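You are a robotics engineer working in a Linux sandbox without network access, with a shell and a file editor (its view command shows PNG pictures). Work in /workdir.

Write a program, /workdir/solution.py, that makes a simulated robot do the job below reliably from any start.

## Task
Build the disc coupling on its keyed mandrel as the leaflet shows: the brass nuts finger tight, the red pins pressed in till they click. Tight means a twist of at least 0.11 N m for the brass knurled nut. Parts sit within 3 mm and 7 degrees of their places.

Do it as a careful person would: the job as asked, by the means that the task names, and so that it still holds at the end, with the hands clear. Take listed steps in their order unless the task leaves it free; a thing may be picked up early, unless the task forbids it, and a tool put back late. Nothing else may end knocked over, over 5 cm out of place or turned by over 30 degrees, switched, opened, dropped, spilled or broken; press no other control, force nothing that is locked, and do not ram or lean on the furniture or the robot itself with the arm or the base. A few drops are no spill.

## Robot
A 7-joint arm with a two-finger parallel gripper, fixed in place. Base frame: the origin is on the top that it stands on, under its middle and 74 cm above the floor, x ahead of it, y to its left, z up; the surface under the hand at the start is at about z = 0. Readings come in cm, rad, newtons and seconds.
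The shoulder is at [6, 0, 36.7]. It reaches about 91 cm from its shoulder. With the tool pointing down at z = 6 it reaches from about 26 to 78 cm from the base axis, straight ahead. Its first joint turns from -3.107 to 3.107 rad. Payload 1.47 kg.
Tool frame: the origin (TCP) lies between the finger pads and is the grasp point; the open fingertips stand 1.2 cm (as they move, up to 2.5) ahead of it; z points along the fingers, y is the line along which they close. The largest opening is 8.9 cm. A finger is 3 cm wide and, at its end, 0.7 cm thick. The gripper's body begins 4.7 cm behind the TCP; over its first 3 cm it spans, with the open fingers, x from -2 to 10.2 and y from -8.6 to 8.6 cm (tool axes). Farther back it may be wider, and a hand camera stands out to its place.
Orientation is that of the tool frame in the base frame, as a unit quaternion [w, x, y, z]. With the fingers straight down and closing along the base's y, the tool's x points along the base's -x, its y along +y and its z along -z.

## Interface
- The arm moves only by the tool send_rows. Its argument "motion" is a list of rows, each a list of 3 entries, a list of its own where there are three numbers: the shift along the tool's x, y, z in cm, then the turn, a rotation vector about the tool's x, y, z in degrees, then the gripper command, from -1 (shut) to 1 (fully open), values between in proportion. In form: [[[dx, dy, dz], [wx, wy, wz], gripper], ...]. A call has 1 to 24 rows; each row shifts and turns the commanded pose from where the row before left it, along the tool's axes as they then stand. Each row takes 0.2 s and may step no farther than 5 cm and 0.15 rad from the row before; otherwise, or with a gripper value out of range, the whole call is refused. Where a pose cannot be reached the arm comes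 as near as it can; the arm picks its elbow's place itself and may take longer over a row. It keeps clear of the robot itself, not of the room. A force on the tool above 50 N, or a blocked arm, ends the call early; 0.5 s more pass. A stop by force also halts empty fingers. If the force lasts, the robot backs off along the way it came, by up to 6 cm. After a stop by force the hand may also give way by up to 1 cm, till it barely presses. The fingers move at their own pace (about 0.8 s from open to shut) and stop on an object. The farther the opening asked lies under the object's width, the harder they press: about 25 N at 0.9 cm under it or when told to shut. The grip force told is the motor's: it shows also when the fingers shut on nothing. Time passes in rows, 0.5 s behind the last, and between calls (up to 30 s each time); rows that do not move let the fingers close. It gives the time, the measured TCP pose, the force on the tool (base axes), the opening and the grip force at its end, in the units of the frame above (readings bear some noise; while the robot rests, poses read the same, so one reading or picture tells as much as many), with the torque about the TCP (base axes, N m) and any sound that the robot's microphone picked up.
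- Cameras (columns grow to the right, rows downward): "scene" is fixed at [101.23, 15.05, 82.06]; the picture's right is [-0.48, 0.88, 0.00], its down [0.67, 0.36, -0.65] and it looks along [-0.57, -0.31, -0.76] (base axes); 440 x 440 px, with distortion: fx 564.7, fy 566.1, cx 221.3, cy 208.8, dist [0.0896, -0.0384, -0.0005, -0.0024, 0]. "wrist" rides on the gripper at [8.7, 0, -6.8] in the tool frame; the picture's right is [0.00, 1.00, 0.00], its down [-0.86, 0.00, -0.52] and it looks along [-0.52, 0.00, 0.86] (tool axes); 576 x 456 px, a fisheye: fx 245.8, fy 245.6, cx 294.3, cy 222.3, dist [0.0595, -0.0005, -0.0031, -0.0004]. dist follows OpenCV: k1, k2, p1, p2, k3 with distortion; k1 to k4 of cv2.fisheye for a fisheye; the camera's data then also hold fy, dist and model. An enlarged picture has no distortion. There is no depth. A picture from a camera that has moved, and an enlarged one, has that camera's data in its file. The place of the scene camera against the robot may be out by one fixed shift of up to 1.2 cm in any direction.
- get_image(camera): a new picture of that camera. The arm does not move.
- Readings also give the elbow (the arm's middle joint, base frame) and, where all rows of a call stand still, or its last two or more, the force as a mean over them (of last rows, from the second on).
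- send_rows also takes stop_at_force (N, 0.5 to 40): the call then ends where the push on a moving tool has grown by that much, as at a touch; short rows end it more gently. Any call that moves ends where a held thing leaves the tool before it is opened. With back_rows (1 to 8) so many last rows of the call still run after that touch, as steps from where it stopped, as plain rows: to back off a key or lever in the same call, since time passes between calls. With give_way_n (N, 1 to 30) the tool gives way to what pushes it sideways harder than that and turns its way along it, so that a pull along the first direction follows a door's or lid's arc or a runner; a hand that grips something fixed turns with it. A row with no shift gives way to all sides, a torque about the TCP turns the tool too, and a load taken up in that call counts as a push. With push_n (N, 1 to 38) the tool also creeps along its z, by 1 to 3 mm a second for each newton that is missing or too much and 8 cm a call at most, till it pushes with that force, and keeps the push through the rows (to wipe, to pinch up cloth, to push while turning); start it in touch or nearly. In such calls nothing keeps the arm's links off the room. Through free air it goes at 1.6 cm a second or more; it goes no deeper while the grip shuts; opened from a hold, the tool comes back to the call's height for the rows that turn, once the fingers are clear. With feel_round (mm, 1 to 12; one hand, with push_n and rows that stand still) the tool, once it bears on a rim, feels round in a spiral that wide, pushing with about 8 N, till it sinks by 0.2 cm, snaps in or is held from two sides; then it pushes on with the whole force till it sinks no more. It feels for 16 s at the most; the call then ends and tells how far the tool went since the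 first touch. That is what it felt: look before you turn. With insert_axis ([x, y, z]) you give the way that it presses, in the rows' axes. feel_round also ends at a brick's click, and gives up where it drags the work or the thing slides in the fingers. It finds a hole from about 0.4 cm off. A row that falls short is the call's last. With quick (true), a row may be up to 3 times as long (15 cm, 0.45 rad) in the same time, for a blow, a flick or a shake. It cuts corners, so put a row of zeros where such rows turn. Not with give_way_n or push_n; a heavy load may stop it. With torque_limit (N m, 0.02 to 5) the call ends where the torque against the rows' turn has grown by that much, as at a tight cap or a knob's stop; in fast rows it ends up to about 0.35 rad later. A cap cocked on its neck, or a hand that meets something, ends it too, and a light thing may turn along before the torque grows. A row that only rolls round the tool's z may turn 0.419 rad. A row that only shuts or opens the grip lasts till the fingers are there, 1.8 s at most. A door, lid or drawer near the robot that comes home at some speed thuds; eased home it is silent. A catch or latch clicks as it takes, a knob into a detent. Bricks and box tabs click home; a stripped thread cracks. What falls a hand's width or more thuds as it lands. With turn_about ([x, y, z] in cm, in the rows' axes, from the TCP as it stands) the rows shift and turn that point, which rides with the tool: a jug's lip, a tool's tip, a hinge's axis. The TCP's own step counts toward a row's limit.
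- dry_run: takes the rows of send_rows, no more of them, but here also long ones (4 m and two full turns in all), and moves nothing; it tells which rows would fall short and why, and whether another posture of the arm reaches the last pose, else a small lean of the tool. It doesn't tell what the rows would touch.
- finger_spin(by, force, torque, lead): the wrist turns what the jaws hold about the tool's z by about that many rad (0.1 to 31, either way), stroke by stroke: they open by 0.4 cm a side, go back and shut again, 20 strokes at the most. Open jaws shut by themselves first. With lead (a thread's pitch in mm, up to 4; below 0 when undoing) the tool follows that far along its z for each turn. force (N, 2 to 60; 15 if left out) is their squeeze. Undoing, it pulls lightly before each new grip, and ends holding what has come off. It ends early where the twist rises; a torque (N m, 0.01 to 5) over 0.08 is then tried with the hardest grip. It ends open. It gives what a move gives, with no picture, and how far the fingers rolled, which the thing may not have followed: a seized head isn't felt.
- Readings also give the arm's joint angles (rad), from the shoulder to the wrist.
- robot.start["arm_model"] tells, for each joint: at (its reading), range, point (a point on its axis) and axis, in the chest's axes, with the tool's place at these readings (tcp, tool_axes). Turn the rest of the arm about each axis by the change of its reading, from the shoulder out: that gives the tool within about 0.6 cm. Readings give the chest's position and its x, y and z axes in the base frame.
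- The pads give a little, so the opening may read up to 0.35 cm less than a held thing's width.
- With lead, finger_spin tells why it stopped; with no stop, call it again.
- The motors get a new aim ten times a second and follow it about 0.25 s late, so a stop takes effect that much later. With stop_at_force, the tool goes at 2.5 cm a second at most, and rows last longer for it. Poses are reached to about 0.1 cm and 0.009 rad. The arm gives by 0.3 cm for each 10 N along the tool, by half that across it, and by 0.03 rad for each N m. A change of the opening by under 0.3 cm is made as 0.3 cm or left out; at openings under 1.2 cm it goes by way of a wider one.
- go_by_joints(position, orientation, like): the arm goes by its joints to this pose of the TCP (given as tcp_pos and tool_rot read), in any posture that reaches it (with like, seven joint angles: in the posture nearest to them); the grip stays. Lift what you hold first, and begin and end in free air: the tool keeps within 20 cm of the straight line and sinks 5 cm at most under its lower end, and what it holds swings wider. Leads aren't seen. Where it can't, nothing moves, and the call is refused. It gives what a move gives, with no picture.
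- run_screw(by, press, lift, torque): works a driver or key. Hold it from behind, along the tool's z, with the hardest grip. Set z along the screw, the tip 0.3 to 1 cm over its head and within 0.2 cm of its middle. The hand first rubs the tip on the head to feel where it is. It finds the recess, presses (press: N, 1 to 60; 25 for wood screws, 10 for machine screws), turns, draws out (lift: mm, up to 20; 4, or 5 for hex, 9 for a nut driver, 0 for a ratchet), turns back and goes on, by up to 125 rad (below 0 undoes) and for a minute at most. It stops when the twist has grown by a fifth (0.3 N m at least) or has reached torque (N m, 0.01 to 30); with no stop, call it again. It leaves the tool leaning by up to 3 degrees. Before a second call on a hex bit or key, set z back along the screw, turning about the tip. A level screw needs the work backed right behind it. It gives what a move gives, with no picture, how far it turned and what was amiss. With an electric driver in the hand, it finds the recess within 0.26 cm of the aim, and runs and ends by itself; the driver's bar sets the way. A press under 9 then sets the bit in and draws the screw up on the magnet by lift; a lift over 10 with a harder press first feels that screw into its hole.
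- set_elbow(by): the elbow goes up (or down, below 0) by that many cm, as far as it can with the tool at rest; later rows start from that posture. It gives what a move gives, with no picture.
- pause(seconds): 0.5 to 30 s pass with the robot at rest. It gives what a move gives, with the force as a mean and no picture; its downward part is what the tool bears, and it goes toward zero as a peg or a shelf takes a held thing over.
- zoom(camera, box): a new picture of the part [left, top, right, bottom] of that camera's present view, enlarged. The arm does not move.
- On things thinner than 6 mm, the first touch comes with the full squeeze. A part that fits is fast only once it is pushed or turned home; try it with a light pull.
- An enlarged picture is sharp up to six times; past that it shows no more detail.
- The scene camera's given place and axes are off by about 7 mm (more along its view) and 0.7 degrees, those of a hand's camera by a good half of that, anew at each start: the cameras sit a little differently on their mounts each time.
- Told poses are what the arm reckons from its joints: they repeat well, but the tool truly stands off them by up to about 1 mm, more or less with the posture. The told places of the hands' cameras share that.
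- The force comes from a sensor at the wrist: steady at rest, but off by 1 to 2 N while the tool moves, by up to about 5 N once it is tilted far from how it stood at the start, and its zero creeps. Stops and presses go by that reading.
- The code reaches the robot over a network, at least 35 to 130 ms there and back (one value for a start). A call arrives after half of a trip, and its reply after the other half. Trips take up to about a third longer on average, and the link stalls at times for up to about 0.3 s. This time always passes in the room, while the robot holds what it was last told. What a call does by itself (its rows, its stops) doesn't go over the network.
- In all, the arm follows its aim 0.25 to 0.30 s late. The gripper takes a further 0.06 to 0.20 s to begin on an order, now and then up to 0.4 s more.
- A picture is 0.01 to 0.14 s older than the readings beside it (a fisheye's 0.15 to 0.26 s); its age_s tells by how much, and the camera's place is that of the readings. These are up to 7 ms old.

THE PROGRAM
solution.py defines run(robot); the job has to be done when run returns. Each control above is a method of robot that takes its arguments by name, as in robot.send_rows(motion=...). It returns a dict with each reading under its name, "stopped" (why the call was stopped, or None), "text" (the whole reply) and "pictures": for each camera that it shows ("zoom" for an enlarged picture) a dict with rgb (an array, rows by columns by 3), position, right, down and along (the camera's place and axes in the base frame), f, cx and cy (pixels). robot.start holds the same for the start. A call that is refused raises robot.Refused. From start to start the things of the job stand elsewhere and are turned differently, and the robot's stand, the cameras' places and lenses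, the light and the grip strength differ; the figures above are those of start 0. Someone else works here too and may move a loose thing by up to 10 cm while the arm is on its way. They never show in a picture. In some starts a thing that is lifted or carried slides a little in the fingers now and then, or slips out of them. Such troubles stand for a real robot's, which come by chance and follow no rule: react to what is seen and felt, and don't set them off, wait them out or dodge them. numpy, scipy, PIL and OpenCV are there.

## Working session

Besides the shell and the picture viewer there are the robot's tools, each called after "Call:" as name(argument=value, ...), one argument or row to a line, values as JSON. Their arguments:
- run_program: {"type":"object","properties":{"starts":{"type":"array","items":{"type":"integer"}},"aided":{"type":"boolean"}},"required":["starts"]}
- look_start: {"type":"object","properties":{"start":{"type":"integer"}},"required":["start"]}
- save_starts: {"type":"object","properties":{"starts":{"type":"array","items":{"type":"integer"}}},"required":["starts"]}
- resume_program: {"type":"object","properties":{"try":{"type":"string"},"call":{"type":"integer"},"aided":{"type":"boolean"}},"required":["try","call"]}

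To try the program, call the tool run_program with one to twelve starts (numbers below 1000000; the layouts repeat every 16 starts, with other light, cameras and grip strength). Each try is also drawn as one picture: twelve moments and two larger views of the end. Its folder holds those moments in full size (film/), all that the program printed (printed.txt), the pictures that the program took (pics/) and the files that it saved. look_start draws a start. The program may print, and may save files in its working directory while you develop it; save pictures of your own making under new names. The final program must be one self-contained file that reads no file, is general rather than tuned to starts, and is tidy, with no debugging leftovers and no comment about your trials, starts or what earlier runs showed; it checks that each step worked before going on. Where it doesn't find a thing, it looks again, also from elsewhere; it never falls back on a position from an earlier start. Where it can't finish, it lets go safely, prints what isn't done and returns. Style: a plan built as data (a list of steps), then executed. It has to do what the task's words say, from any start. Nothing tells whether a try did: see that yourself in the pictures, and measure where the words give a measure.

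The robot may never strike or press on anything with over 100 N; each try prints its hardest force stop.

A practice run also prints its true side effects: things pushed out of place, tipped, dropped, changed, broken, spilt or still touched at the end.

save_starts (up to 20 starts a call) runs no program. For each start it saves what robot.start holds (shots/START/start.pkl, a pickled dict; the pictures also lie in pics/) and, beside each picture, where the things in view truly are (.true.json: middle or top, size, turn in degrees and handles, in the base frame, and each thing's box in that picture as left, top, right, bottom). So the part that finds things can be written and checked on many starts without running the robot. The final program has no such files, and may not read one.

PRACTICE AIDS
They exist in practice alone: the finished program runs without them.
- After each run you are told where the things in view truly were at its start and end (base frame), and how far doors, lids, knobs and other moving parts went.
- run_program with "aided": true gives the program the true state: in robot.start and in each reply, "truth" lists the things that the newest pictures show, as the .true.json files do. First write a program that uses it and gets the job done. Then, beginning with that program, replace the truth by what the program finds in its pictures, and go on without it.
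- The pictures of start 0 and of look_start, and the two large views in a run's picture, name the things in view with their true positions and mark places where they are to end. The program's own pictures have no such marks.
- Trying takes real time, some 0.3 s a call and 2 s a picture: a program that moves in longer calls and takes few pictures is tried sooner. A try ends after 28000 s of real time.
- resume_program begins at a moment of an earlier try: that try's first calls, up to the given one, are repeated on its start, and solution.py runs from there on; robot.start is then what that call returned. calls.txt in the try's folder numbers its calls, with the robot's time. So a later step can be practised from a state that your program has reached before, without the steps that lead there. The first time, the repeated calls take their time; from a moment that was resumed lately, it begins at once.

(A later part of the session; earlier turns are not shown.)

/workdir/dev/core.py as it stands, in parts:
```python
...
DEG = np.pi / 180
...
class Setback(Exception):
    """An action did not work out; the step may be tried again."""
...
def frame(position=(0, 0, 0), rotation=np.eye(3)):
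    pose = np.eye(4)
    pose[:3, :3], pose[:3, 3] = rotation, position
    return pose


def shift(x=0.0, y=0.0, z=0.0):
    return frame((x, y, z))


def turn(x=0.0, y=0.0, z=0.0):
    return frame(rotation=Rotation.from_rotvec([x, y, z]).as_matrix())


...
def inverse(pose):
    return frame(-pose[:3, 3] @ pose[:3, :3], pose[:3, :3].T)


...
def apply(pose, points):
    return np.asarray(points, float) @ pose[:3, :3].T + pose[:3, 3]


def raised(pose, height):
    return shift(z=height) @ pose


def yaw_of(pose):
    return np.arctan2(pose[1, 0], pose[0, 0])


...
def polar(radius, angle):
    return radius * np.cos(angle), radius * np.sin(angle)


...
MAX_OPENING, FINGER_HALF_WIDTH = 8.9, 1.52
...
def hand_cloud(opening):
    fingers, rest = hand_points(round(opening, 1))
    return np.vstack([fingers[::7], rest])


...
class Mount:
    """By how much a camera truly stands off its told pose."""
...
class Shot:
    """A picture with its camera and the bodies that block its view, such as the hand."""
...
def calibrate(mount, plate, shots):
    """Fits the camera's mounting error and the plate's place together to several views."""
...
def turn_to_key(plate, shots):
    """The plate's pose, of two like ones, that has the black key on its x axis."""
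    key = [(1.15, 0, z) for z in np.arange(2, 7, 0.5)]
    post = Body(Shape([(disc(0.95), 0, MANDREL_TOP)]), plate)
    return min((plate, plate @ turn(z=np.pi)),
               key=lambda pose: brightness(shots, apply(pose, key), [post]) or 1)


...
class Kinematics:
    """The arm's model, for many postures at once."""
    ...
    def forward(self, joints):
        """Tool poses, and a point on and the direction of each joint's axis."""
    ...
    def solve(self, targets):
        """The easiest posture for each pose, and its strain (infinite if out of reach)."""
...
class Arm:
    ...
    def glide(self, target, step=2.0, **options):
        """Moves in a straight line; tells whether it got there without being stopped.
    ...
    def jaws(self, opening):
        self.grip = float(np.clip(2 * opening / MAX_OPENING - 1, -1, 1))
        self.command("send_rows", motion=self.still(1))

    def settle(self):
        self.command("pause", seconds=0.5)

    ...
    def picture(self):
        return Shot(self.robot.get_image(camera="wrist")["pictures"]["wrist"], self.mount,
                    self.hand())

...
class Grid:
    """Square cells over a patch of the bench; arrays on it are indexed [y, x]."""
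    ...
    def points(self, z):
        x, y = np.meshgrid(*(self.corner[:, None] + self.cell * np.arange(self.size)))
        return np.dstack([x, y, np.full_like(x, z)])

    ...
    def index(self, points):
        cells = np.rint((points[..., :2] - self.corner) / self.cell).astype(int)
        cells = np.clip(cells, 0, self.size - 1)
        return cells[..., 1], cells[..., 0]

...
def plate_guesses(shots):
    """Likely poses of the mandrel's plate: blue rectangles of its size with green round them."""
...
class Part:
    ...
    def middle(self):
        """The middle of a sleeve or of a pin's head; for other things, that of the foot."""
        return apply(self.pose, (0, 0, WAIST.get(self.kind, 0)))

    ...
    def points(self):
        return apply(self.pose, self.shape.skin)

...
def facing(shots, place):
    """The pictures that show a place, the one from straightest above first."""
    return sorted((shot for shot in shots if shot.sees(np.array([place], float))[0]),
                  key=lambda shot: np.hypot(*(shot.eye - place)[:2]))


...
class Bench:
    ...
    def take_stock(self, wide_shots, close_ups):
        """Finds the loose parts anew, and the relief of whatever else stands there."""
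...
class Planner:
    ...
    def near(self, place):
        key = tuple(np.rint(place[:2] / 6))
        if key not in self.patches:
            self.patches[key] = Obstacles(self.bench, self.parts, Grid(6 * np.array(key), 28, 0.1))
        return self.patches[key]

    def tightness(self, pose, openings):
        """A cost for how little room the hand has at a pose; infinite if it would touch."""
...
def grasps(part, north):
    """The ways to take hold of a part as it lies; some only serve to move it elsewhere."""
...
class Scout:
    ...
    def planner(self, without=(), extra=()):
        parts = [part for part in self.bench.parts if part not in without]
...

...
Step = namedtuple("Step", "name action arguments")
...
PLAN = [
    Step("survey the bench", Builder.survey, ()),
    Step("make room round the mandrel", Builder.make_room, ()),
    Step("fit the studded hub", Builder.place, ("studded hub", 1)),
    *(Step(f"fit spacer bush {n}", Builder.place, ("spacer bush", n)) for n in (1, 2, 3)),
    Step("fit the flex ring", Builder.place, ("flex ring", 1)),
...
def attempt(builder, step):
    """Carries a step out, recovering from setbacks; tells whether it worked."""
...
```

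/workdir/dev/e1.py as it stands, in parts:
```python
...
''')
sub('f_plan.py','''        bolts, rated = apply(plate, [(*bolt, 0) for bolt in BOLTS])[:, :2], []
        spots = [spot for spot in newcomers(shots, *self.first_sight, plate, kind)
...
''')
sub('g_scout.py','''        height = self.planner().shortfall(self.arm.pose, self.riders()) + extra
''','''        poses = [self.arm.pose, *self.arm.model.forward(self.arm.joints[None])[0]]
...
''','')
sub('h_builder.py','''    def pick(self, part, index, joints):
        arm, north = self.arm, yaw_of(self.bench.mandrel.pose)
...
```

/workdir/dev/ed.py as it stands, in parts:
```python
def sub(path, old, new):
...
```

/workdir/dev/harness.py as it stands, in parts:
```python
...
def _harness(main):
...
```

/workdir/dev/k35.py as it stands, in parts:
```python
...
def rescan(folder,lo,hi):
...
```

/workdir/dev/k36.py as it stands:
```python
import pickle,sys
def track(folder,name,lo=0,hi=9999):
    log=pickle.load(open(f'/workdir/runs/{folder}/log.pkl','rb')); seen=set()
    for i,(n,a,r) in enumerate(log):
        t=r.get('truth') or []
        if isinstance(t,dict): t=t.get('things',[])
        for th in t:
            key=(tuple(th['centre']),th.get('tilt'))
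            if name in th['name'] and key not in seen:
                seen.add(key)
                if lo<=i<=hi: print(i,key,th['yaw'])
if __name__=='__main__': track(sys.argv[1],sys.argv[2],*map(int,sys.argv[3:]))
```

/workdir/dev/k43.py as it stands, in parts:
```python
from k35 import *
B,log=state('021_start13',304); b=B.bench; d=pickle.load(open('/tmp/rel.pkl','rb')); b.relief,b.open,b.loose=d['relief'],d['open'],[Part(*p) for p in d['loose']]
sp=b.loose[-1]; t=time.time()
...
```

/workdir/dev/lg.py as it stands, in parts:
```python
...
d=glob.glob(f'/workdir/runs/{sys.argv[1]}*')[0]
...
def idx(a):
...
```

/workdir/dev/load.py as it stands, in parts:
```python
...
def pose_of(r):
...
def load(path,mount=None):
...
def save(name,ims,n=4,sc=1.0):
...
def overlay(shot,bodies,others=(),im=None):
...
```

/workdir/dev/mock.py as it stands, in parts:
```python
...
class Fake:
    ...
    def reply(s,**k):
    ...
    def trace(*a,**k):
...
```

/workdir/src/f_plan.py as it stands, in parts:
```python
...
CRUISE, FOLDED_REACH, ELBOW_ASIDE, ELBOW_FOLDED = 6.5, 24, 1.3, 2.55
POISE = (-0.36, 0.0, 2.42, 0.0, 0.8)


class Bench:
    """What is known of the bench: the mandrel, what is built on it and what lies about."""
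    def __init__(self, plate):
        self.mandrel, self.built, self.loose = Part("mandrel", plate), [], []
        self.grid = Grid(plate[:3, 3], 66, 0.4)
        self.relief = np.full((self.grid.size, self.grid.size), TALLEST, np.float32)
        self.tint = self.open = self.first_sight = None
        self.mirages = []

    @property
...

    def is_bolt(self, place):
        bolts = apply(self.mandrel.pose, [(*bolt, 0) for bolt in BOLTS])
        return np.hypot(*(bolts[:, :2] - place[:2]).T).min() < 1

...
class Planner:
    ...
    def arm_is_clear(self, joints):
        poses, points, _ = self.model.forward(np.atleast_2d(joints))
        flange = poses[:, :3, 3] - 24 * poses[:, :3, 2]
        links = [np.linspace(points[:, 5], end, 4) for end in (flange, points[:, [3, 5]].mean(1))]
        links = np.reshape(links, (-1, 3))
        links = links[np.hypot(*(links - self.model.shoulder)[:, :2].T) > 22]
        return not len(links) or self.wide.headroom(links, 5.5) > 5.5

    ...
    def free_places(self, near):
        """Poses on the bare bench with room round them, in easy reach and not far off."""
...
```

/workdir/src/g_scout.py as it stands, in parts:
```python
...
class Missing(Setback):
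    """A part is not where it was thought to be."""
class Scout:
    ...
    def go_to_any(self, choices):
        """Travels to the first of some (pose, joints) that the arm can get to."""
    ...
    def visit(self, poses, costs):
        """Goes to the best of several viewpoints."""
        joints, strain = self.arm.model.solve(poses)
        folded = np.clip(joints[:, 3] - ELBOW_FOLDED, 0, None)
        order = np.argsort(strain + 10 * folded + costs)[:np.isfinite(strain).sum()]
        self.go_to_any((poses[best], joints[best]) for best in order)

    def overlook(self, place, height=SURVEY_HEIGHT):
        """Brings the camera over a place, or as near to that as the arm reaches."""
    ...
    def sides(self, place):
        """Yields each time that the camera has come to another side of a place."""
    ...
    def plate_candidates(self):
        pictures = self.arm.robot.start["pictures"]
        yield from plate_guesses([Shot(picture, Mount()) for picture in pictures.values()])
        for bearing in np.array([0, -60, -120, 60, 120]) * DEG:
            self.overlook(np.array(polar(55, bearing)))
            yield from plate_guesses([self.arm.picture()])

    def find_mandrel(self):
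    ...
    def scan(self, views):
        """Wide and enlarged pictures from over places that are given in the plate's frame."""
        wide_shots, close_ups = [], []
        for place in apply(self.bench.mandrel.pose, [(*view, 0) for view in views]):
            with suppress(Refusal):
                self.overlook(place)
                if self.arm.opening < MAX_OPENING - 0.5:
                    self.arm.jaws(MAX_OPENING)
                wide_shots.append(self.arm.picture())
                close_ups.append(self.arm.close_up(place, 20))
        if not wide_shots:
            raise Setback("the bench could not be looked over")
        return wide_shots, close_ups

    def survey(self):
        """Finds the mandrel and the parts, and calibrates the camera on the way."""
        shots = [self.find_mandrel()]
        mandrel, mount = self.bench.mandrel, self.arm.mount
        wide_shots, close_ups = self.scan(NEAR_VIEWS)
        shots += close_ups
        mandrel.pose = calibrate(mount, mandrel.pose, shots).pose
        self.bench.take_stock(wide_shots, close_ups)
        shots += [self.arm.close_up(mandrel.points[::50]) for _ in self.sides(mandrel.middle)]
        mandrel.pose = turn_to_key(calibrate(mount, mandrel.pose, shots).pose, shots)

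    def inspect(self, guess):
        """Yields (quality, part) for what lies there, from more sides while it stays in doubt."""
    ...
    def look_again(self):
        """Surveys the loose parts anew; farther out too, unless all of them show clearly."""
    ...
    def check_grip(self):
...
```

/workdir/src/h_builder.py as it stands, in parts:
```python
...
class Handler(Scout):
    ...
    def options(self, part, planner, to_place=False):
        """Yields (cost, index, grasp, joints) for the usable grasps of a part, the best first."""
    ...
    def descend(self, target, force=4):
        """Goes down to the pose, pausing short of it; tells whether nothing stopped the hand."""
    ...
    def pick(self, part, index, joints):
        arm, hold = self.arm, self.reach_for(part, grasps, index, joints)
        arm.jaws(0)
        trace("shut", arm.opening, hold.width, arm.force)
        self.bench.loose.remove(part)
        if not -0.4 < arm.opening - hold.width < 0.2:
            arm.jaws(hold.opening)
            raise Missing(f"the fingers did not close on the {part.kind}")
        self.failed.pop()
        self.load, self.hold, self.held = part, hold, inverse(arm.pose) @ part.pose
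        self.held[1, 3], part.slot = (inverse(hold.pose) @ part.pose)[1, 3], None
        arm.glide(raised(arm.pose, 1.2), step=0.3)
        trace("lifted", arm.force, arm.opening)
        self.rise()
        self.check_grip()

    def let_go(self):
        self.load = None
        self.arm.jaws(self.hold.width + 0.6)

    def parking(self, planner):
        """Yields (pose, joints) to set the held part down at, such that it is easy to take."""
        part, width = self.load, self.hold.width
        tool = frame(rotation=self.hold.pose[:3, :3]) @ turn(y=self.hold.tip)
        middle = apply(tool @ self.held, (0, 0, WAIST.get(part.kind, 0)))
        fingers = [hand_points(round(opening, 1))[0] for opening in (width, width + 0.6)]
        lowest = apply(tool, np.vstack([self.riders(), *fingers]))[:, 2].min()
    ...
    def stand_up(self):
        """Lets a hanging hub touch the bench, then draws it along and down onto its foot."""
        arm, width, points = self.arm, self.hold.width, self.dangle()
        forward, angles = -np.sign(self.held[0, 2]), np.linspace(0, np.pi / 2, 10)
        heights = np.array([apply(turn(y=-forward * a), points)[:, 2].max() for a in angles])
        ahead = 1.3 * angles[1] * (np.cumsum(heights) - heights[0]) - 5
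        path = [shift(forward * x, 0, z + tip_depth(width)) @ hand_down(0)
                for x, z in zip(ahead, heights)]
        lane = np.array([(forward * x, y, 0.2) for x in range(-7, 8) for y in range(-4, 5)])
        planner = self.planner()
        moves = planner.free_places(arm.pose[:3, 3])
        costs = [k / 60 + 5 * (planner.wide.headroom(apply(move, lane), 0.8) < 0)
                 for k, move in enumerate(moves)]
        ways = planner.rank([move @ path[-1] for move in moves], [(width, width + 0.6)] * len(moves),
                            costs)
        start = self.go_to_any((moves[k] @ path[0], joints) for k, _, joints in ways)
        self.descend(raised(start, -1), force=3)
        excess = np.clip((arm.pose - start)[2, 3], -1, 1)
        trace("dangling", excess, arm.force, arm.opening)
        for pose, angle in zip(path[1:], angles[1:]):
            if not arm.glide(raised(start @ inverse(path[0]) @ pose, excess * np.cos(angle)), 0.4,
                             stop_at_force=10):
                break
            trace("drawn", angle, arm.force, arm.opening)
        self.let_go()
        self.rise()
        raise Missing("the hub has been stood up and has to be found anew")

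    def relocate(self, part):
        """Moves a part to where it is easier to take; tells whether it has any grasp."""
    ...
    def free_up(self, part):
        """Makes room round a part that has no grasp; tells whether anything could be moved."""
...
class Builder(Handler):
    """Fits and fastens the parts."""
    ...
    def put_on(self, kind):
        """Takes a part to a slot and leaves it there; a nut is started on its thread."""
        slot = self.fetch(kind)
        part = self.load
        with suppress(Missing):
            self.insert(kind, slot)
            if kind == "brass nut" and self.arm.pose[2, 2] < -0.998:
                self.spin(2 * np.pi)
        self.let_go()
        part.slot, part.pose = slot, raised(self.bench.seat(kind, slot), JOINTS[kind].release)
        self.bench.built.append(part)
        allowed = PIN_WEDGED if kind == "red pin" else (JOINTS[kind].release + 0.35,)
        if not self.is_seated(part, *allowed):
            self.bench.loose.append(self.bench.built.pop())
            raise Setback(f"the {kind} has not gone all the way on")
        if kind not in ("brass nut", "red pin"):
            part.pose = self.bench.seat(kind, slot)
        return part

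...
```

View /workdir/runs/022_start13/film.png

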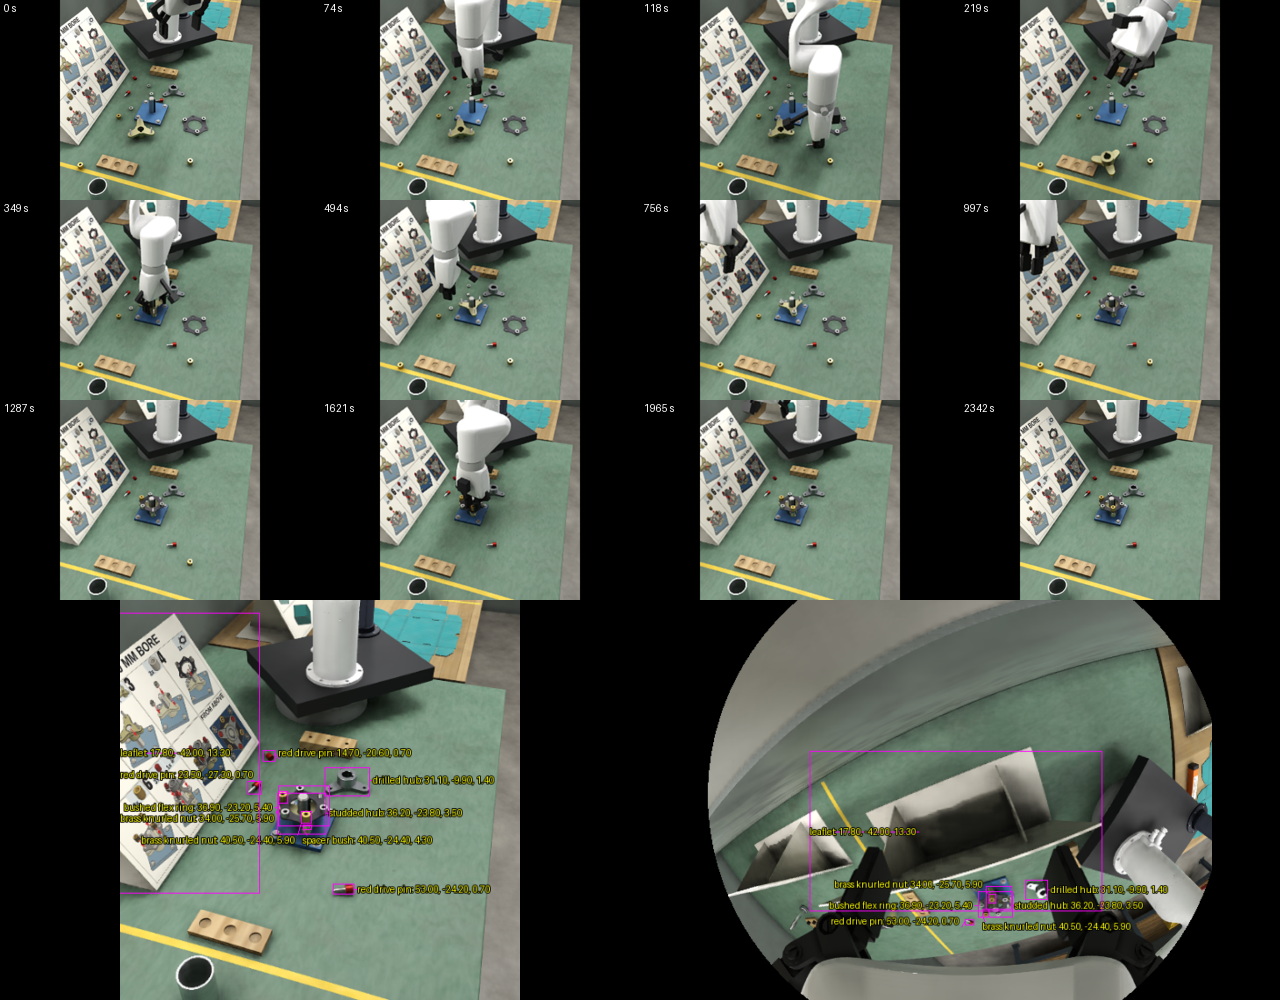

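```bash
cd /workdir/dev; ls ../shots | head -20 | tr '\n' ' '; cat > k45.py <<'E'
from load import *
import json
for s in range(16):
    ds=sorted(glob.glob(f'/workdir/runs/0[12]*_start{s}/state_*.pkl'))
    ds=[d for d in ds if not d.endswith('0000.pkl')]
    if not ds: print(s,'none'); continue
    st=pickle.load(open(ds[-1],'rb')); pl=st['plate']
    T={}
    for f in glob.glob(f'/workdir/shots/{s}/pics/*.true.json'):
        t=json.load(open(f)); t=t.get('things',t) if isinstance(t,dict) else t
        for th in t: T[(th['name'],tuple(th['centre']))]=th
    leaf=[apply(inverse(pl),k[1])[:2].round(0).tolist() for k in T if k[0]=='leaflet']
    job=[apply(inverse(pl),k[1])[:2] for k in T if any(w in k[0] for w in('hub','flex','spacer','knurled','drive pin'))]
    bear=[np.arctan2(k[1][1],k[1][0])/DEG for k in T if any(w in k[0] for w in('hub','flex','spacer','knurled','drive pin'))]
    print(s,pl[:2,3].round(0),round(yaw_of(pl)/DEG),'base',apply(inverse(pl),(0,0,0))[:2].round(0),'leaf',leaf,np.min(job,0).round(0),np.max(job,0).round(0),round(min(bear)),round(max(bear)))
E
python k45.py; python lg.py 022_start13 686-690 952-954 1085-1087
```

```text
0 1 10 11 12 13 14 15 2 3 4 5 6 7 8 9 0 [ 48. -15.] 90 base [15. 48.] leaf [] [-20. -29.] [19. 22.] -40 4
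1 [ 23. -44.] 45 base [15. 47.] leaf [] [-21. -14.] [14. 19.] -84 -47
2 [ 37. -23.] 45 base [-10.  42.] leaf [] [-22. -27.] [16. 13.] -60 -9
3 [ 40. -20.] 45 base [-15.  42.] leaf [] [-15. -32.] [11. 20.] -46 2
4 none
5 [ 44. -16.] 45 base [-20.  42.] leaf [[-37.0, -7.0]] [-19. -18.] [17. 36.] -43 28
6 [26. 55.] -45 base [ 20. -57.] leaf [] [-25. -22.] [ 9. 26.] 53 97
7 [ 40. -27.] 45 base [-10.  47.] leaf [[-37.0, -1.0]] [-16. -19.] [14. 29.] -51 -6
8 [44. -9.] 45 base [-25.  37.] leaf [[-35.0, -7.0]] [-20. -28.] [10. 18.] -38 4
9 [ 40. -13.] 45 base [-20.  38.] leaf [[-36.0, -3.0]] [-12. -35.] [21. 34.] -39 37
10 [44. -9.] 45 base [-25.  38.] leaf [] [-22. -34.] [13. 18.] -41 1
11 [ 41. -20.] 45 base [-15.  43.] leaf [] [-17. -33.] [13. 32.] -51 8
12 [43. 15.] 90 base [-15.  43.] leaf [] [-21. -15.] [15. 24.] -14 52
13 [ 37. -23.] 45 base [-10.  42.] leaf [[-27.0, 0.0]] [-14. -28.] [18. 18.] -54 -14
14 [ 40. -27.] 45 base [-10.  47.] leaf [[-34.0, 7.0]] [-18. -25.] [ 9. 14.] -59 -23
15 none
686 pause {'seconds': 0.5} 1254.2 [42.48, -46.36, 32.02] [-0.01, -0.16, 0.19] [0.03, 0.04, 0.01] 8.83  
687 get_image {} None None None None None  
688 zoom {} None None None None None  
689 go_by_joints {} 1286.7 [0.18, -44.9, 33.0] [29.6, 7.9, -2.4] [-0.8, 3.01, 0.54] 8.83  
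690 go_by_joints {} 1287.8 [-0.92, -44.27, 33.18] [0.0, 0.8, -0.4] [-0.16, 0.03, 0.07] 8.83 stops so far: 1, the hardest at 50 N | stopped: the force on the tool passed its limit at 50 N (the readings are from after the stop); the commanded pose is now the measured one 
952 zoom {} None None None None None  
953 go_by_joints {} 2077.8 [0.17, -44.73, 32.91] [27.9, 7.3, -2.2] [-0.77, 2.88, 0.51] 8.9 stops so far: 1, the hardest at 50 N 
954 go_by_joints {} 2079.0 [-1.77, -43.71, 33.33] [0.2, 1.4, 0.3] [-0.21, 0.05, 0.08] 8.9 stops so far: 2, the hardest at 50 N | stopped: the force on the tool passed its limit at 50 N (the readings are from after the stop); the commanded pose is now the measured one 
1085 zoom {} None None None None None  
1086 go_by_joints {} 2340.0 [1.87, -45.75, 32.87] [0.5, 0.8, -0.7] [-0.14, 0.09, 0.04] 8.9 stops so far: 4, the hardest at 50 N | stopped: the force on the tool passed its limit at 50 N (the readings are from after the stop); the commanded pose is now the measured one 
1087 send_rows {'motion': 5} 2341.6 [1.95, -45.73, 37.15] [0.5, 1.0, -0.4] [-0.17, 0.11, 0.02] 8.9 stops so far: 4, the hardest at 50 N 
```

```bash
cd /workdir/dev; cat > k46.py <<'E'
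from load import *
for s in range(16):
    ds=sorted(glob.glob(f'/workdir/runs/0[12]*_start{s}/state_*.pkl'))
    ds=[d for d in ds if not d.endswith('0000.pkl')]
    if not ds: continue
    out=[]
    for d in [x for x in ds if os.path.dirname(x)==os.path.dirname(ds[-1])][::6]:
        st=pickle.load(open(d,'rb')); pl=st['plate']
        if 'open' not in st or 'corner' not in st: continue
        g=Grid(pl[:3,3],66,.4); g.corner=st['corner']
        x=apply(inverse(pl),g.points(0)[st['open']])[:,0]; out.append((round(x.min()),round(x.max())))
    print(s,out)
log=pickle.load(open('/workdir/runs/022_start13/log.pkl','rb'))
st=pickle.load(open('/workdir/runs/022_start13/state_0850.pkl','rb')); pl=st['plate']
K=Kinematics(log[0][2])
for i in (689,953):
    r=log[i][2]; P=pose_of(r); c=apply(inverse(pl)@P,hand_cloud(8.9)); print(c[c[:,0].argmin()],apply(inverse(pl),K.forward(np.array([r['joint angles']]))[1][0])[3:].round(0).tolist())
del log
# how deep has the hand ever been in ordinary work
for d in sorted(glob.glob('/workdir/runs/02[12]_start*')):
    log=pickle.load(open(d+'/log.pkl','rb')); pl=pickle.load(open(sorted(glob.glob(d+'/state_*.pkl'))[-1],'rb'))['plate']
    v=[(apply(inverse(pl)@pose_of(r),hand_cloud(8.9))[:,0].min(),i) for i,(n,a,r) in enumerate(log) if 'tcp_pos' in r]
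    print(d[-12:],[(round(a),i) for a,i in sorted(v)[:60:12]]); del log
E
python k46.py
```

```text
0 [(-50, 54), (-50, 54), (-50, 54)]
1 [(-52, 45)]
2 [(-53, 32)]
3 [(-49, 31), (-49, 31)]
5 [(-53, 31), (-54, 31), (-52, 31)]
6 [(-56, 41), (-56, 41), (-56, 41)]
7 [(-55, 32), (-53, 32), (-51, 32)]
8 [(-53, 32)]
9 [(-51, 32), (-51, 32), (-49, 32)]
10 [(-53, 32), (-54, 32), (-52, 32)]
11 [(-48, 32), (-49, 32), (-49, 32)]
12 [(-56, 32), (-54, 32), (-51, 32)]
13 [(-63, 32), (-61, 32)]
14 [(-50, 32), (-50, 32), (-50, 32)]
[-50.45307812  13.43852325  41.70601392] [[-7.0, 37.0, 66.0], [-32.0, 14.0, 57.0], [-32.0, 14.0, 57.0], [-39.0, 9.0, 48.0]]
[-50.40073911  13.60909909  41.53758431] [[-7.0, 37.0, 66.0], [-32.0, 14.0, 57.0], [-32.0, 14.0, 57.0], [-39.0, 9.0, 48.0]]
/021_start10 [(-29, 6), (-29, 426), (-25, 131), (-24, 275), (-23, 375)]
/021_start12 [(-32, 1092), (-31, 1082), (-31, 1095), (-31, 572), (-31, 347)]
/021_start13 [(-38, 10), (-37, 388), (-30, 6), (-30, 84), (-30, 383)]
s/021_start8 [(-41, 300), (-29, 487), (-29, 719), (-29, 86), (-29, 603)]
/022_start10 [(-29, 6), (-29, 535), (-29, 192), (-29, 1074), (-27, 1073)]
/022_start13 [(-50, 689), (-48, 895), (-43, 999), (-37, 229), (-37, 727)]
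s/022_start8 [(-30, 23), (-29, 569), (-29, 88), (-23, 178), (-22, 17)]
s/022_start9 [(-26, 1), (-22, 1223), (-22, 1207), (-22, 1155), (-22, 148)]
```

```bash
cd /workdir; grep -v -E "poised|entered|lowered| stack |at grasp| lifted| spin |drawn" runs/022_start8/trace.txt | sed -E 's/looked again (\{[^}]*\}).*/looked again \1/' | cut -c1-150 | sed -n 8,50p; cd dev; python k36.py 022_start8 studded 80 260 | awk '{k=$2$3$4$5; if(k!=p) print; p=k}' | head -70
```

```text
68 fetch studded hub 0 0.84
73 pinpoint studded hub 0.82 [0.01 -0.01 0.01] 0 0
77 shut 7.01 7.04 [-0.02 -0.21 -0.08]
83 DROPPED studded hub [55.71 -11.66 8.43]
84 SETBACK the studded hub has slipped out of the fingers
112 fallen studded hub [(0.71, 108, [64.3, -7.2, 3.6])]
115 inspected studded hub 1 0.63 108 [64.20 -7.19 3.61]
119 inspected studded hub 2 0.56 108 [64.18 -7.15 3.61]
123 inspected studded hub 2 0.47 108 [64.23 -7.17 3.61]
128 inspected studded hub 2 0.53 108 [64.26 -7.16 3.61]
128 looked again {}
128 relocate studded hub [64.20 -7.19 3.61]
133 pinpoint studded hub 0.69 [0.01 -0.07 0.01] 108 108
137 shut 2.08 2.25 [0.09 0.27 -0.11]
145 dangling 0.07 [0.40 0.40 -2.70] 2.08
153 SETBACK the hub has been stood up and has to be found anew
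181 fallen studded hub [(0.67, 62.7, [58.6, -4.7, 1.7])]
184 inspected studded hub 1 0.66 62.70 [58.56 -4.68 1.69]
188 inspected studded hub 2 0.66 62.70 [58.56 -4.68 1.70]
192 inspected studded hub 2 0.67 62.70 [58.59 -4.67 1.71]
197 inspected studded hub 2 0.70 62.70 [58.60 -4.68 1.69]
197 looked again {}
197 relocate studded hub [58.60 -4.68 1.69]
202 pinpoint studded hub 0.79 [-0.08 -0.01 0.00] 62.70 62.70
206 shut 2.08 2.25 [0.17 -0.31 0.14]
214 dangling 0.13 [-0.30 0.10 -2.50] 2.08
222 SETBACK the hub has been stood up and has to be found anew
250 fallen studded hub [(0.69, 62.7, [58.5, -4.6, 1.7])]
253 inspected studded hub 1 0.66 62.70 [58.48 -4.62 1.69]
257 inspected studded hub 2 0.64 62.70 [58.48 -4.63 1.70]
261 inspected studded hub 2 0.66 62.70 [58.50 -4.64 1.71]
266 inspected studded hub 2 0.60 62.70 [58.49 -4.63 1.69]
266 looked again {}
266 relocate studded hub [58.50 -4.64 1.71]
271 pinpoint studded hub 0.78 [-0.07 -0.00 0.00] 62.70 62.70
275 shut 2.01 2.25 [0.23 -0.07 0.24]
283 dangling 0.11 [0.40 0.00 -2.60] 2.01
291 SETBACK the hub has been stood up and has to be found anew
319 fallen studded hub [(0.69, 62.7, [58.0, -4.8, 1.7])]
322 inspected studded hub 1 0.66 62.70 [58.00 -4.79 1.69]
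326 inspected studded hub 2 0.67 62.70 [58.00 -4.79 1.70]
330 inspected studded hub 2 0.59 62.70 [58.04 -4.80 1.72]
335 inspected studded hub 2 0.70 62.70 [58.05 -4.82 1.69]
81 ((64.9, -4.6, 3.7), 109) 164.0
137 ((65.0, -4.7, 3.8), 109) 164.0
138 ((64.9, -4.6, 4.9), 109) 164.0
139 ((64.9, -4.6, 10.1), 109) 164.0
140 ((64.9, -4.6, 10.2), 109) 164.0
141 ((64.9, -4.7, 12.2), 109) 164.0
142 ((65.3, -3.2, 12.0), 91) 164.0
143 ((64.6, -4.7, 10.3), 91) 90.0
144 ((64.6, -4.7, 10.2), 91) 90.0
145 ((64.5, -4.7, 3.9), 92) 90.0
146 ((63.2, -4.7, 3.9), 91) 90.0
147 ((62.0, -4.7, 3.8), 90) 90.0
148 ((61.3, -4.7, 3.9), 80) 90.0
149 ((60.4, -4.7, 3.8), 67) 90.0
150 ((59.9, -4.7, 3.7), 59) 89.0
151 ((59.3, -4.7, 3.8), 50) 89.0
152 ((60.3, -4.7, 3.7), 62) 89.0
207 ((60.3, -4.7, 4.8), 63) 89.0
208 ((60.2, -4.7, 10.1), 63) 89.0
209 ((60.2, -4.7, 10.0), 63) 89.0
210 ((60.2, -4.7, 12.1), 63) 89.0
211 ((58.0, -4.7, 11.5), 91) 89.0
212 ((64.5, -4.7, 10.2), 91) 90.0
213 ((64.5, -4.7, 10.2), 90) 90.0
215 ((63.1, -4.7, 3.9), 91) 90.0
216 ((61.9, -4.7, 3.9), 89) 90.0
217 ((61.3, -4.7, 3.9), 81) 90.0
218 ((60.5, -4.7, 3.8), 69) 90.0
219 ((60.0, -4.7, 3.7), 61) 90.0
220 ((59.5, -4.7, 3.8), 54) 90.0
221 ((60.2, -4.6, 3.7), 62) 90.0
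```

```bash
cd /workdir; for s in 8 10 13 9; do echo == $s; grep -E "dangling|drawn|pinpoint studded" runs/022_start$s/trace.txt | sed -n 2,12p | cut -c1-80 | tr '\n' ';'; echo; done; cd dev; python lg.py 022_start8 145-153; n=$(grep dangling ../runs/022_start10/trace.txt | cut -d' ' -f1); python k36.py 022_start10 studded $((n-4)) $((n+12)); python lg.py 022_start10 $n-$((n+10)) | cut -c1-120
```

```text
== 8
133 pinpoint studded hub 0.69 [0.01 -0.07 0.01] 108 108;145 dangling 0.07 [0.40 0.40 -2.70] 2.08;146 drawn 0.17 [0.50 0.10 -3.00] 2.08;147 drawn 0.35 [1.10 0.40 1.40] 2.08;148 drawn 0.52 [1.00 0.40 7.50] 2.08;149 drawn 0.70 [-2.10 1.20 9.70] 2.11;150 drawn 0.87 [0.20 0.00 12.20] 2.11;202 pinpoint studded hub 0.79 [-0.08 -0.01 0.00] 62.70 62.70;214 dangling 0.13 [-0.30 0.10 -2.50] 2.08;215 drawn 0.17 [-0.10 -0.20 -2.60] 2.08;216 drawn 0.35 [0.80 -0.30 1.30] 2.01;
== 10
97 pinpoint studded hub 0.88 [-0.05 -0.04 0.00] 62.70 62.70;109 dangling 0.13 [0.40 -0.30 -3.20] 2.08;110 drawn 0.17 [-0.30 0.30 -0.40] 2.08;111 drawn 0.35 [0.70 -0.30 4.20] 2.08;112 drawn 0.52 [1.50 -0.40 3.10] 2.08;113 drawn 0.70 [0.60 -0.50 7.00] 2.08;114 drawn 0.87 [2.50 -0.10 7.20] 2.08;115 drawn 1.05 [1.10 -0.30 2.70] 2.08;116 drawn 1.22 [0.40 0.30 -0.10] 2.04;117 drawn 1.40 [0.10 -1.10 3.30] 0.56;118 drawn 1.57 [1.20 -0.80 3.20] 0.56;
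== 13
118 pinpoint studded hub 0.82 [-0.01 0.11 -0.00] 180 180;133 dangling -1.00 [0.10 0.20 0.10] 0.00;134 drawn 0.17 [-0.10 0.40 0.10] 0.00;135 drawn 0.35 [0.00 0.30 0.50] 0.00;136 drawn 0.52 [0.00 0.20 0.00] 0.00;137 drawn 0.70 [-0.20 0.40 0.00] 0.00;138 drawn 0.87 [-0.20 0.30 -0.10] 0.00;139 drawn 1.05 [-0.30 0.50 0.00] 0.00;140 drawn 1.22 [-0.50 0.50 -0.30] 0.00;141 drawn 1.40 [-0.10 0.70 0.20] 0.00;142 drawn 1.57 [-0.10 0.40 0.20] 0.00;
== 9
98 pinpoint studded hub 0.85 [-0.02 0.02 0.01] 62.70 62.70;110 dangling 0.11 [-0.30 0.50 -1.90] 1.99;111 drawn 0.17 [-0.70 0.40 -1.80] 1.99;112 drawn 0.35 [-2.20 0.00 3.30] 1.99;113 drawn 0.52 [-0.40 -0.50 6.60] 2.04;114 drawn 0.70 [1.10 -0.70 6.30] 2.04;115 drawn 0.87 [0.80 0.60 11.50] 2.04;116 drawn 1.05 [5.20 -0.40 12.50] 2.09;117 drawn 1.22 [0.30 -0.60 0.80] 0.55;118 drawn 1.40 [-2.20 0.20 2.80] 0.55;119 drawn 1.57 [-2.30 -0.60 7.30] 0.55;
145 send_rows {'motion': 14, 'stop_at_force': 3} 267.1 [64.42, -4.67, 8.57] [0.4, 0.4, -2.7] [-0.03, 0.01, 0.01] 2.08 stopped in row 14: the force on the tool changed by as much as was asked; the commanded pose now lies on the row's line, as far along as the tool got 
146 send_rows {'motion': 4, 'stop_at_force': 10} 268.4 [63.03, -4.71, 8.56] [0.5, 0.1, -3.0] [0.0, 0.02, 0.0] 2.08  
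147 send_rows {'motion': 4, 'stop_at_force': 10} 269.9 [61.79, -4.66, 8.57] [1.1, 0.4, 1.4] [0.09, -0.03, 0.03] 2.08  
148 send_rows {'motion': 4, 'stop_at_force': 10} 271.3 [60.66, -4.64, 8.61] [1.0, 0.4, 7.5] [0.03, -0.07, 0.0] 2.08  
149 send_rows {'motion': 4, 'stop_at_force': 10} 272.6 [59.29, -4.66, 8.35] [-2.1, 1.2, 9.7] [0.06, -0.02, 0.0] 2.11  
150 send_rows {'motion': 4, 'stop_at_force': 10} 274.0 [58.4, -4.71, 8.18] [0.2, 0.0, 12.2] [0.04, -0.13, 0.02] 2.11  
151 send_rows {'motion': 4, 'stop_at_force': 10} 275.6 [57.5, -4.77, 8.02] [-0.6, -0.7, -0.5] [0.02, 0.05, 0.0] 2.11 stopped in row 4: the force on the tool changed by as much as was asked; the commanded pose now lies on the row's line, as far along as the tool got 
152 send_rows {'motion': 1} 276.6 [57.62, -4.73, 8.01] [-0.15, -0.25, -0.19] [0.0, -0.03, 0.0] 2.88  
153 send_rows {'motion': 2} 277.9 [57.4, -4.77, 9.35] [0.0, 0.2, 0.4] [-0.02, -0.02, 0.0] 2.88  
105 ((44.8, -0.5, 10.8), 63) -179.0
106 ((46.5, 1.8, 10.0), 91) 140.0
107 ((41.7, 5.9, 8.8), 91) 88.0
109 ((41.6, 5.8, 2.4), 90) 91.0
110 ((42.9, 6.0, 2.4), 88) 93.0
111 ((43.5, 6.0, 2.5), 75) 114.0
112 ((44.0, 6.0, 2.4), 63) 128.0
113 ((44.5, 6.0, 2.6), 51) 137.0
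114 ((45.1, 6.0, 2.8), 39) 143.0
115 ((45.2, 5.9, 2.8), 23) 148.0
116 ((45.5, 6.0, 2.7), 11) 149.0
117 ((46.4, 6.0, 2.9), 13) 147.0
118 ((47.1, 6.0, 3.3), 26) 146.0
119 ((45.9, 5.8, 2.5), 0) 153.0
109 send_rows {'motion': 14, 'stop_at_force': 3} 213.4 [41.78, 6.61, 8.7] [0.4, -0.3, -3.2] [0.04, 0.09, 0.0] 2.08 stopp
110 send_rows {'motion': 4, 'stop_at_force': 10} 214.9 [43.12, 6.74, 8.72] [-0.3, 0.3, -0.4] [0.01, 0.1, 0.01] 2.08  
111 send_rows {'motion': 4, 'stop_at_force': 10} 216.3 [44.61, 6.72, 8.71] [0.7, -0.3, 4.2] [-0.06, 0.07, 0.02] 2.08  
112 send_rows {'motion': 4, 'stop_at_force': 10} 217.8 [45.91, 6.72, 8.45] [1.5, -0.4, 3.1] [0.03, 0.08, 0.04] 2.08  
113 send_rows {'motion': 4, 'stop_at_force': 10} 219.3 [47.1, 6.7, 8.32] [0.6, -0.5, 7.0] [0.0, 0.09, 0.0] 2.08  
114 send_rows {'motion': 4, 'stop_at_force': 10} 220.7 [48.33, 6.75, 7.93] [2.5, -0.1, 7.2] [0.0, 0.12, 0.01] 2.08  
115 send_rows {'motion': 3, 'stop_at_force': 10} 222.0 [49.14, 6.67, 7.06] [1.1, -0.3, 2.7] [0.02, -0.01, 0.0] 2.08  
116 send_rows {'motion': 3, 'stop_at_force': 10} 223.3 [49.78, 6.68, 6.19] [0.4, 0.3, -0.1] [0.07, 0.1, -0.03] 2.04  
117 send_rows {'motion': 3, 'stop_at_force': 10} 224.6 [50.7, 6.65, 5.71] [0.1, -1.1, 3.3] [-0.07, 0.1, 0.0] 0.56  
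118 send_rows {'motion': 3, 'stop_at_force': 10} 225.8 [51.4, 6.65, 4.97] [1.2, -0.8, 3.2] [0.03, 0.02, 0.01] 0.56  
119 send_rows {'motion': 1} 228.1 [51.37, 6.66, 5.01] [0.08, -0.1, -0.08] [0.01, 0.08, 0.0] 2.8  
```

```bash
cd /workdir/dev; python k36.py 022_start13 knurled 560 930 | awk '{k=$2$3$4$5; if(k!=p) print; p=k}' | grep -E "\-(5|6)[0-9]\.[0-9]," | tail -4 | cut -c1-220; cat > k47.py <<'E'
from k35 import *
B,wide,close=rescan('022_start13',851,924)
b=B.bench
n=len(wide); close=[z for k,z in enumerate(close) if any(w.index==z.index-1 for w in wide)]
b.take_stock(wide,close)
print([(p.kind,p.tilt,p.middle.round(1)) for p in b.loose])
sp=[p for p in b.loose if p.kind=='brass nut'][0]
pickle.dump(dict(relief=b.relief,open=b.open,loose=[(p.kind,p.pose,p.slot) for p in b.loose]),open('/tmp/rel.pkl','wb'))
P=B.planner([sp]); H=grasps(sp,yaw_of(b.mandrel.pose))
fin=[k for k,h in enumerate(H) if np.isfinite(h.cost)]
t=[k for k in fin if np.isfinite(P.tightness(H[k].pose,(H[k].width,H[k].opening)))]
print(len(H),len(fin),len(t))
if t:
  j,s=B.arm.model.solve([H[k].pose for k in t]); print(np.isfinite(s).sum())
O=P.near(sp.middle); im=np.uint8(np.clip(O.heights*9,0,255))[::-1].copy(); r,c=O.grid.index(sp.middle); cv2.circle(im,(int(c),int(O.grid.size-1-r)),7,128,1)
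v=facing(close,sp.middle)
save('a.png',[im]+[overlay(z,[sp.body]) for z in v[:2]],3)
E
python k47.py
```

```text
651 ((47.5, -51.4, 0.8), 0) 22.0
652 ((47.5, -51.4, 2.0), 0) 22.0
653 ((47.5, -51.3, 7.3), 0) 22.0
655 ((45.4, -60.7, 0.8), 180) -25.0
[('red pin', 90, array([ 15.7, -20.5,   0.7])), ('red pin', 90, array([ 22.9, -26.5,   0.7])), ('red pin', 90, array([ 53.4, -23.3,   0.7])), ('nut block', 0, array([ 52. , -42.6,  -0. ])), ('pin block', 0, array([18.1, -8. ,  0. ])), ('drilled hub', 0, array([ 30.3, -10.5,   0. ])), ('brass nut', 0, array([ 45.4, -60.7,   0.8]))]
744 744 1
0
```

View /workdir/pics/a.png

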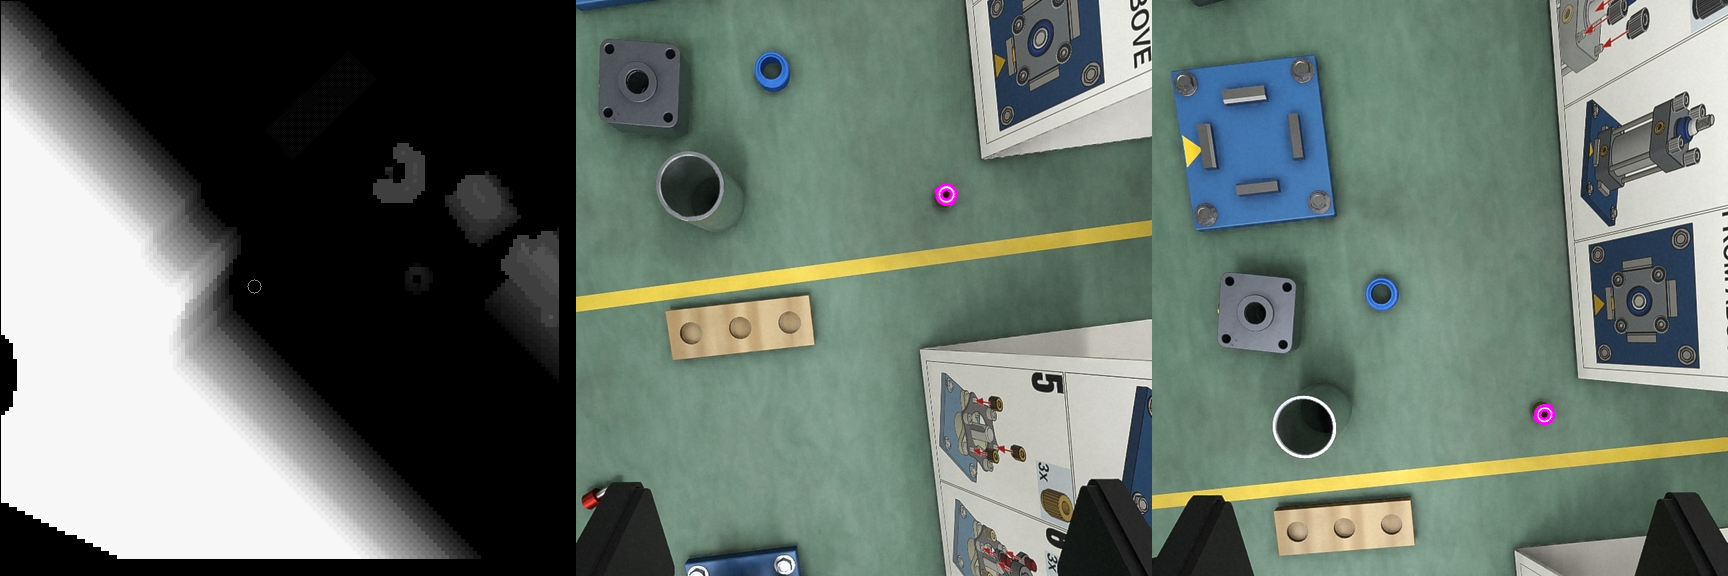

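```bash
cd /workdir/dev; cat > e2.py <<'E'
from ed import sub
sub('f_plan.py','''POISE = (-0.36, 0.0, 2.42, 0.0, 0.8)
''','''POISE = (-0.36, 0.0, 2.42, 0.0, 0.8)
# How far behind the plate the hand may go, as a wall may stand behind the leaflet.
BEHIND_THE_PLATE = 40
''')
sub('f_plan.py','''        self.mirages = []
''','''        self.mirages, self.depth = [], np.inf
''')
sub('f_plan.py','''    def is_bolt(self, place):
''','''    def is_off_the_wall(self, poses):
        across = (inverse(self.mandrel.pose) @ np.reshape(poses, (-1, 4, 4)))[:, 0]
        return (hand_cloud(MAX_OPENING) @ across[:, :3].T + across[:, 3]).min() > -self.depth

    def is_bolt(self, place):
''')
sub('f_plan.py','''        flange = poses[:, :3, 3] - 24 * poses[:, :3, 2]
''','''        if not self.bench.is_off_the_wall(poses):
            return False
        flange = poses[:, :3, 3] - 24 * poses[:, :3, 2]
''')
sub('g_scout.py','''        self.go_to_any((poses[best], joints[best]) for best in order)
''','''        self.go_to_any((poses[k], joints[k]) for k in order if self.bench.is_off_the_wall(poses[k]))
''')
sub('g_scout.py','''        pictures = self.arm.robot.start["pictures"]
        yield from plate_guesses([Shot(picture, Mount()) for picture in pictures.values()])
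        for bearing in np.array([0, -60, -120, 60, 120]) * DEG:
            self.overlook(np.array(polar(55, bearing)))
            yield from plate_guesses([self.arm.picture()])
''','''        start = self.arm.robot.start
        yield from plate_guesses([Shot(picture, Mount()) for picture in start["pictures"].values()])
        for _ in self.sides(np.array(start["tcp_pos"])):
            yield from plate_guesses([self.arm.picture()])
''')
sub('g_scout.py','''        """Wide and enlarged pictures from over places that are given in the plate's frame."""
        wide_shots, close_ups = [], []
        for place in apply(self.bench.mandrel.pose, [(*view, 0) for view in views]):
            with suppress(Refusal):
''','''        """Wide and enlarged pictures from over places that are given in the plate's frame.

        Places for which the arm would have to turn its back on the plate are left out.
        """
        mandrel, shoulder = self.bench.mandrel, self.arm.model.shoulder
        places, wide_shots, close_ups = apply(mandrel.pose, [(*view, 0) for view in views]), [], []
        for place in places[(places - shoulder)[:, :2] @ (mandrel.middle - shoulder)[:2] > 0]:
            with suppress(Refusal):
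''')
sub('g_scout.py','''        mandrel.pose = turn_to_key(calibrate(mount, mandrel.pose, shots).pose, shots)
''','''        mandrel.pose = turn_to_key(calibrate(mount, mandrel.pose, shots).pose, shots)
        self.bench.depth = BEHIND_THE_PLATE
''')
sub('h_builder.py','''        self.descend(raised(start, -1), force=3)
        excess = np.clip((arm.pose - start)[2, 3], -1, 1)
        trace("dangling", excess, arm.force, arm.opening)
        for pose, angle in zip(path[1:], angles[1:]):
            if not arm.glide(raised(start @ inverse(path[0]) @ pose, excess * np.cos(angle)), 0.4,
                             stop_at_force=10):
                break
            trace("drawn", angle, arm.force, arm.opening)
''','''        self.check_grip()
        self.descend(raised(start, -1), force=3)
        excess, unloaded = np.clip((arm.pose - start)[2, 3], -1, 1), arm.force
        arm.jaws(width - 0.3)
        trace("dangling", excess, arm.force, arm.opening, arm.reply["grasp_force"])
        for pose, angle in zip(path[1:], angles[1:]):
            arm.glide(raised(start @ inverse(path[0]) @ pose, excess * np.cos(angle)), 0.4,
                      stop_at_force=10)
            trace("drawn", angle, arm.force, arm.opening, bool(arm.reply["stopped"]))
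            if np.linalg.norm(arm.force - unloaded) > 20:
                break
''')
E
python e2.py; cat > t11.py <<'E'


def _hubs(robot):
    builder = Builder(robot)
    attempt(builder, PLAN[0])
    n = 0
    for kind in ("studded hub", "studded hub", "drilled hub", "studded hub", "drilled hub"):
        n += 1
        def drop(self):
            part = [p for p in self.bench.loose if p.kind == kind][0]
            _, index, _, joints = next(self.options(part, self.planner([part])))
            self.pick(part, index, joints)
            arm = self.arm
            spot = self.planner().free_places(arm.pose[:3, 3])[0]
            pose = shift(*spot[:2, 3], 7) @ frame(rotation=arm.pose[:3, :3])
            self.go_to_any([(pose, arm.model.solve([pose])[0][0])])
            arm.glide(arm.pose @ turn(x=0.5 * (-1) ** n, y=0.3 * (n % 3)), 1.0)
            arm.jaws(arm.opening + 1)
            arm.settle()
            self.load = None
            trace("DROPPED", kind)
            self.look_again()
        def right(self):
            parts = [p for p in self.bench.loose if p.kind == kind]
            if not parts:
                raise Missing("not seen")
            trace("STANCE", kind, parts[0].tilt)
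            if parts[0].tilt:
                with suppress(Unreachable):
                    self.relocate(parts[0]) or self.free_up(parts[0])
                raise Setback("again")
        try:
            drop(builder)
        except Setback as e:
            print("drop", e)
        if not attempt(builder, Step(f"right {kind}", right, ())):
            break


run = _harness(_hubs)
E
python mock.py 0 | tail -3; cd ..; sh dev/mk.sh dev/t11.py
```

```text
0 39s calls 429 stu0:1.0 spa0:2.1 spa1:2.3 spa2:5.2 fle0:0.2 bra0:0.1 bra1:1.8 relocate brass nut bra2:0.0 dri0:0.4 relocate red pin red0:1.8 relocate red pin red2:1.3 relocate red pin red1:1.9
```

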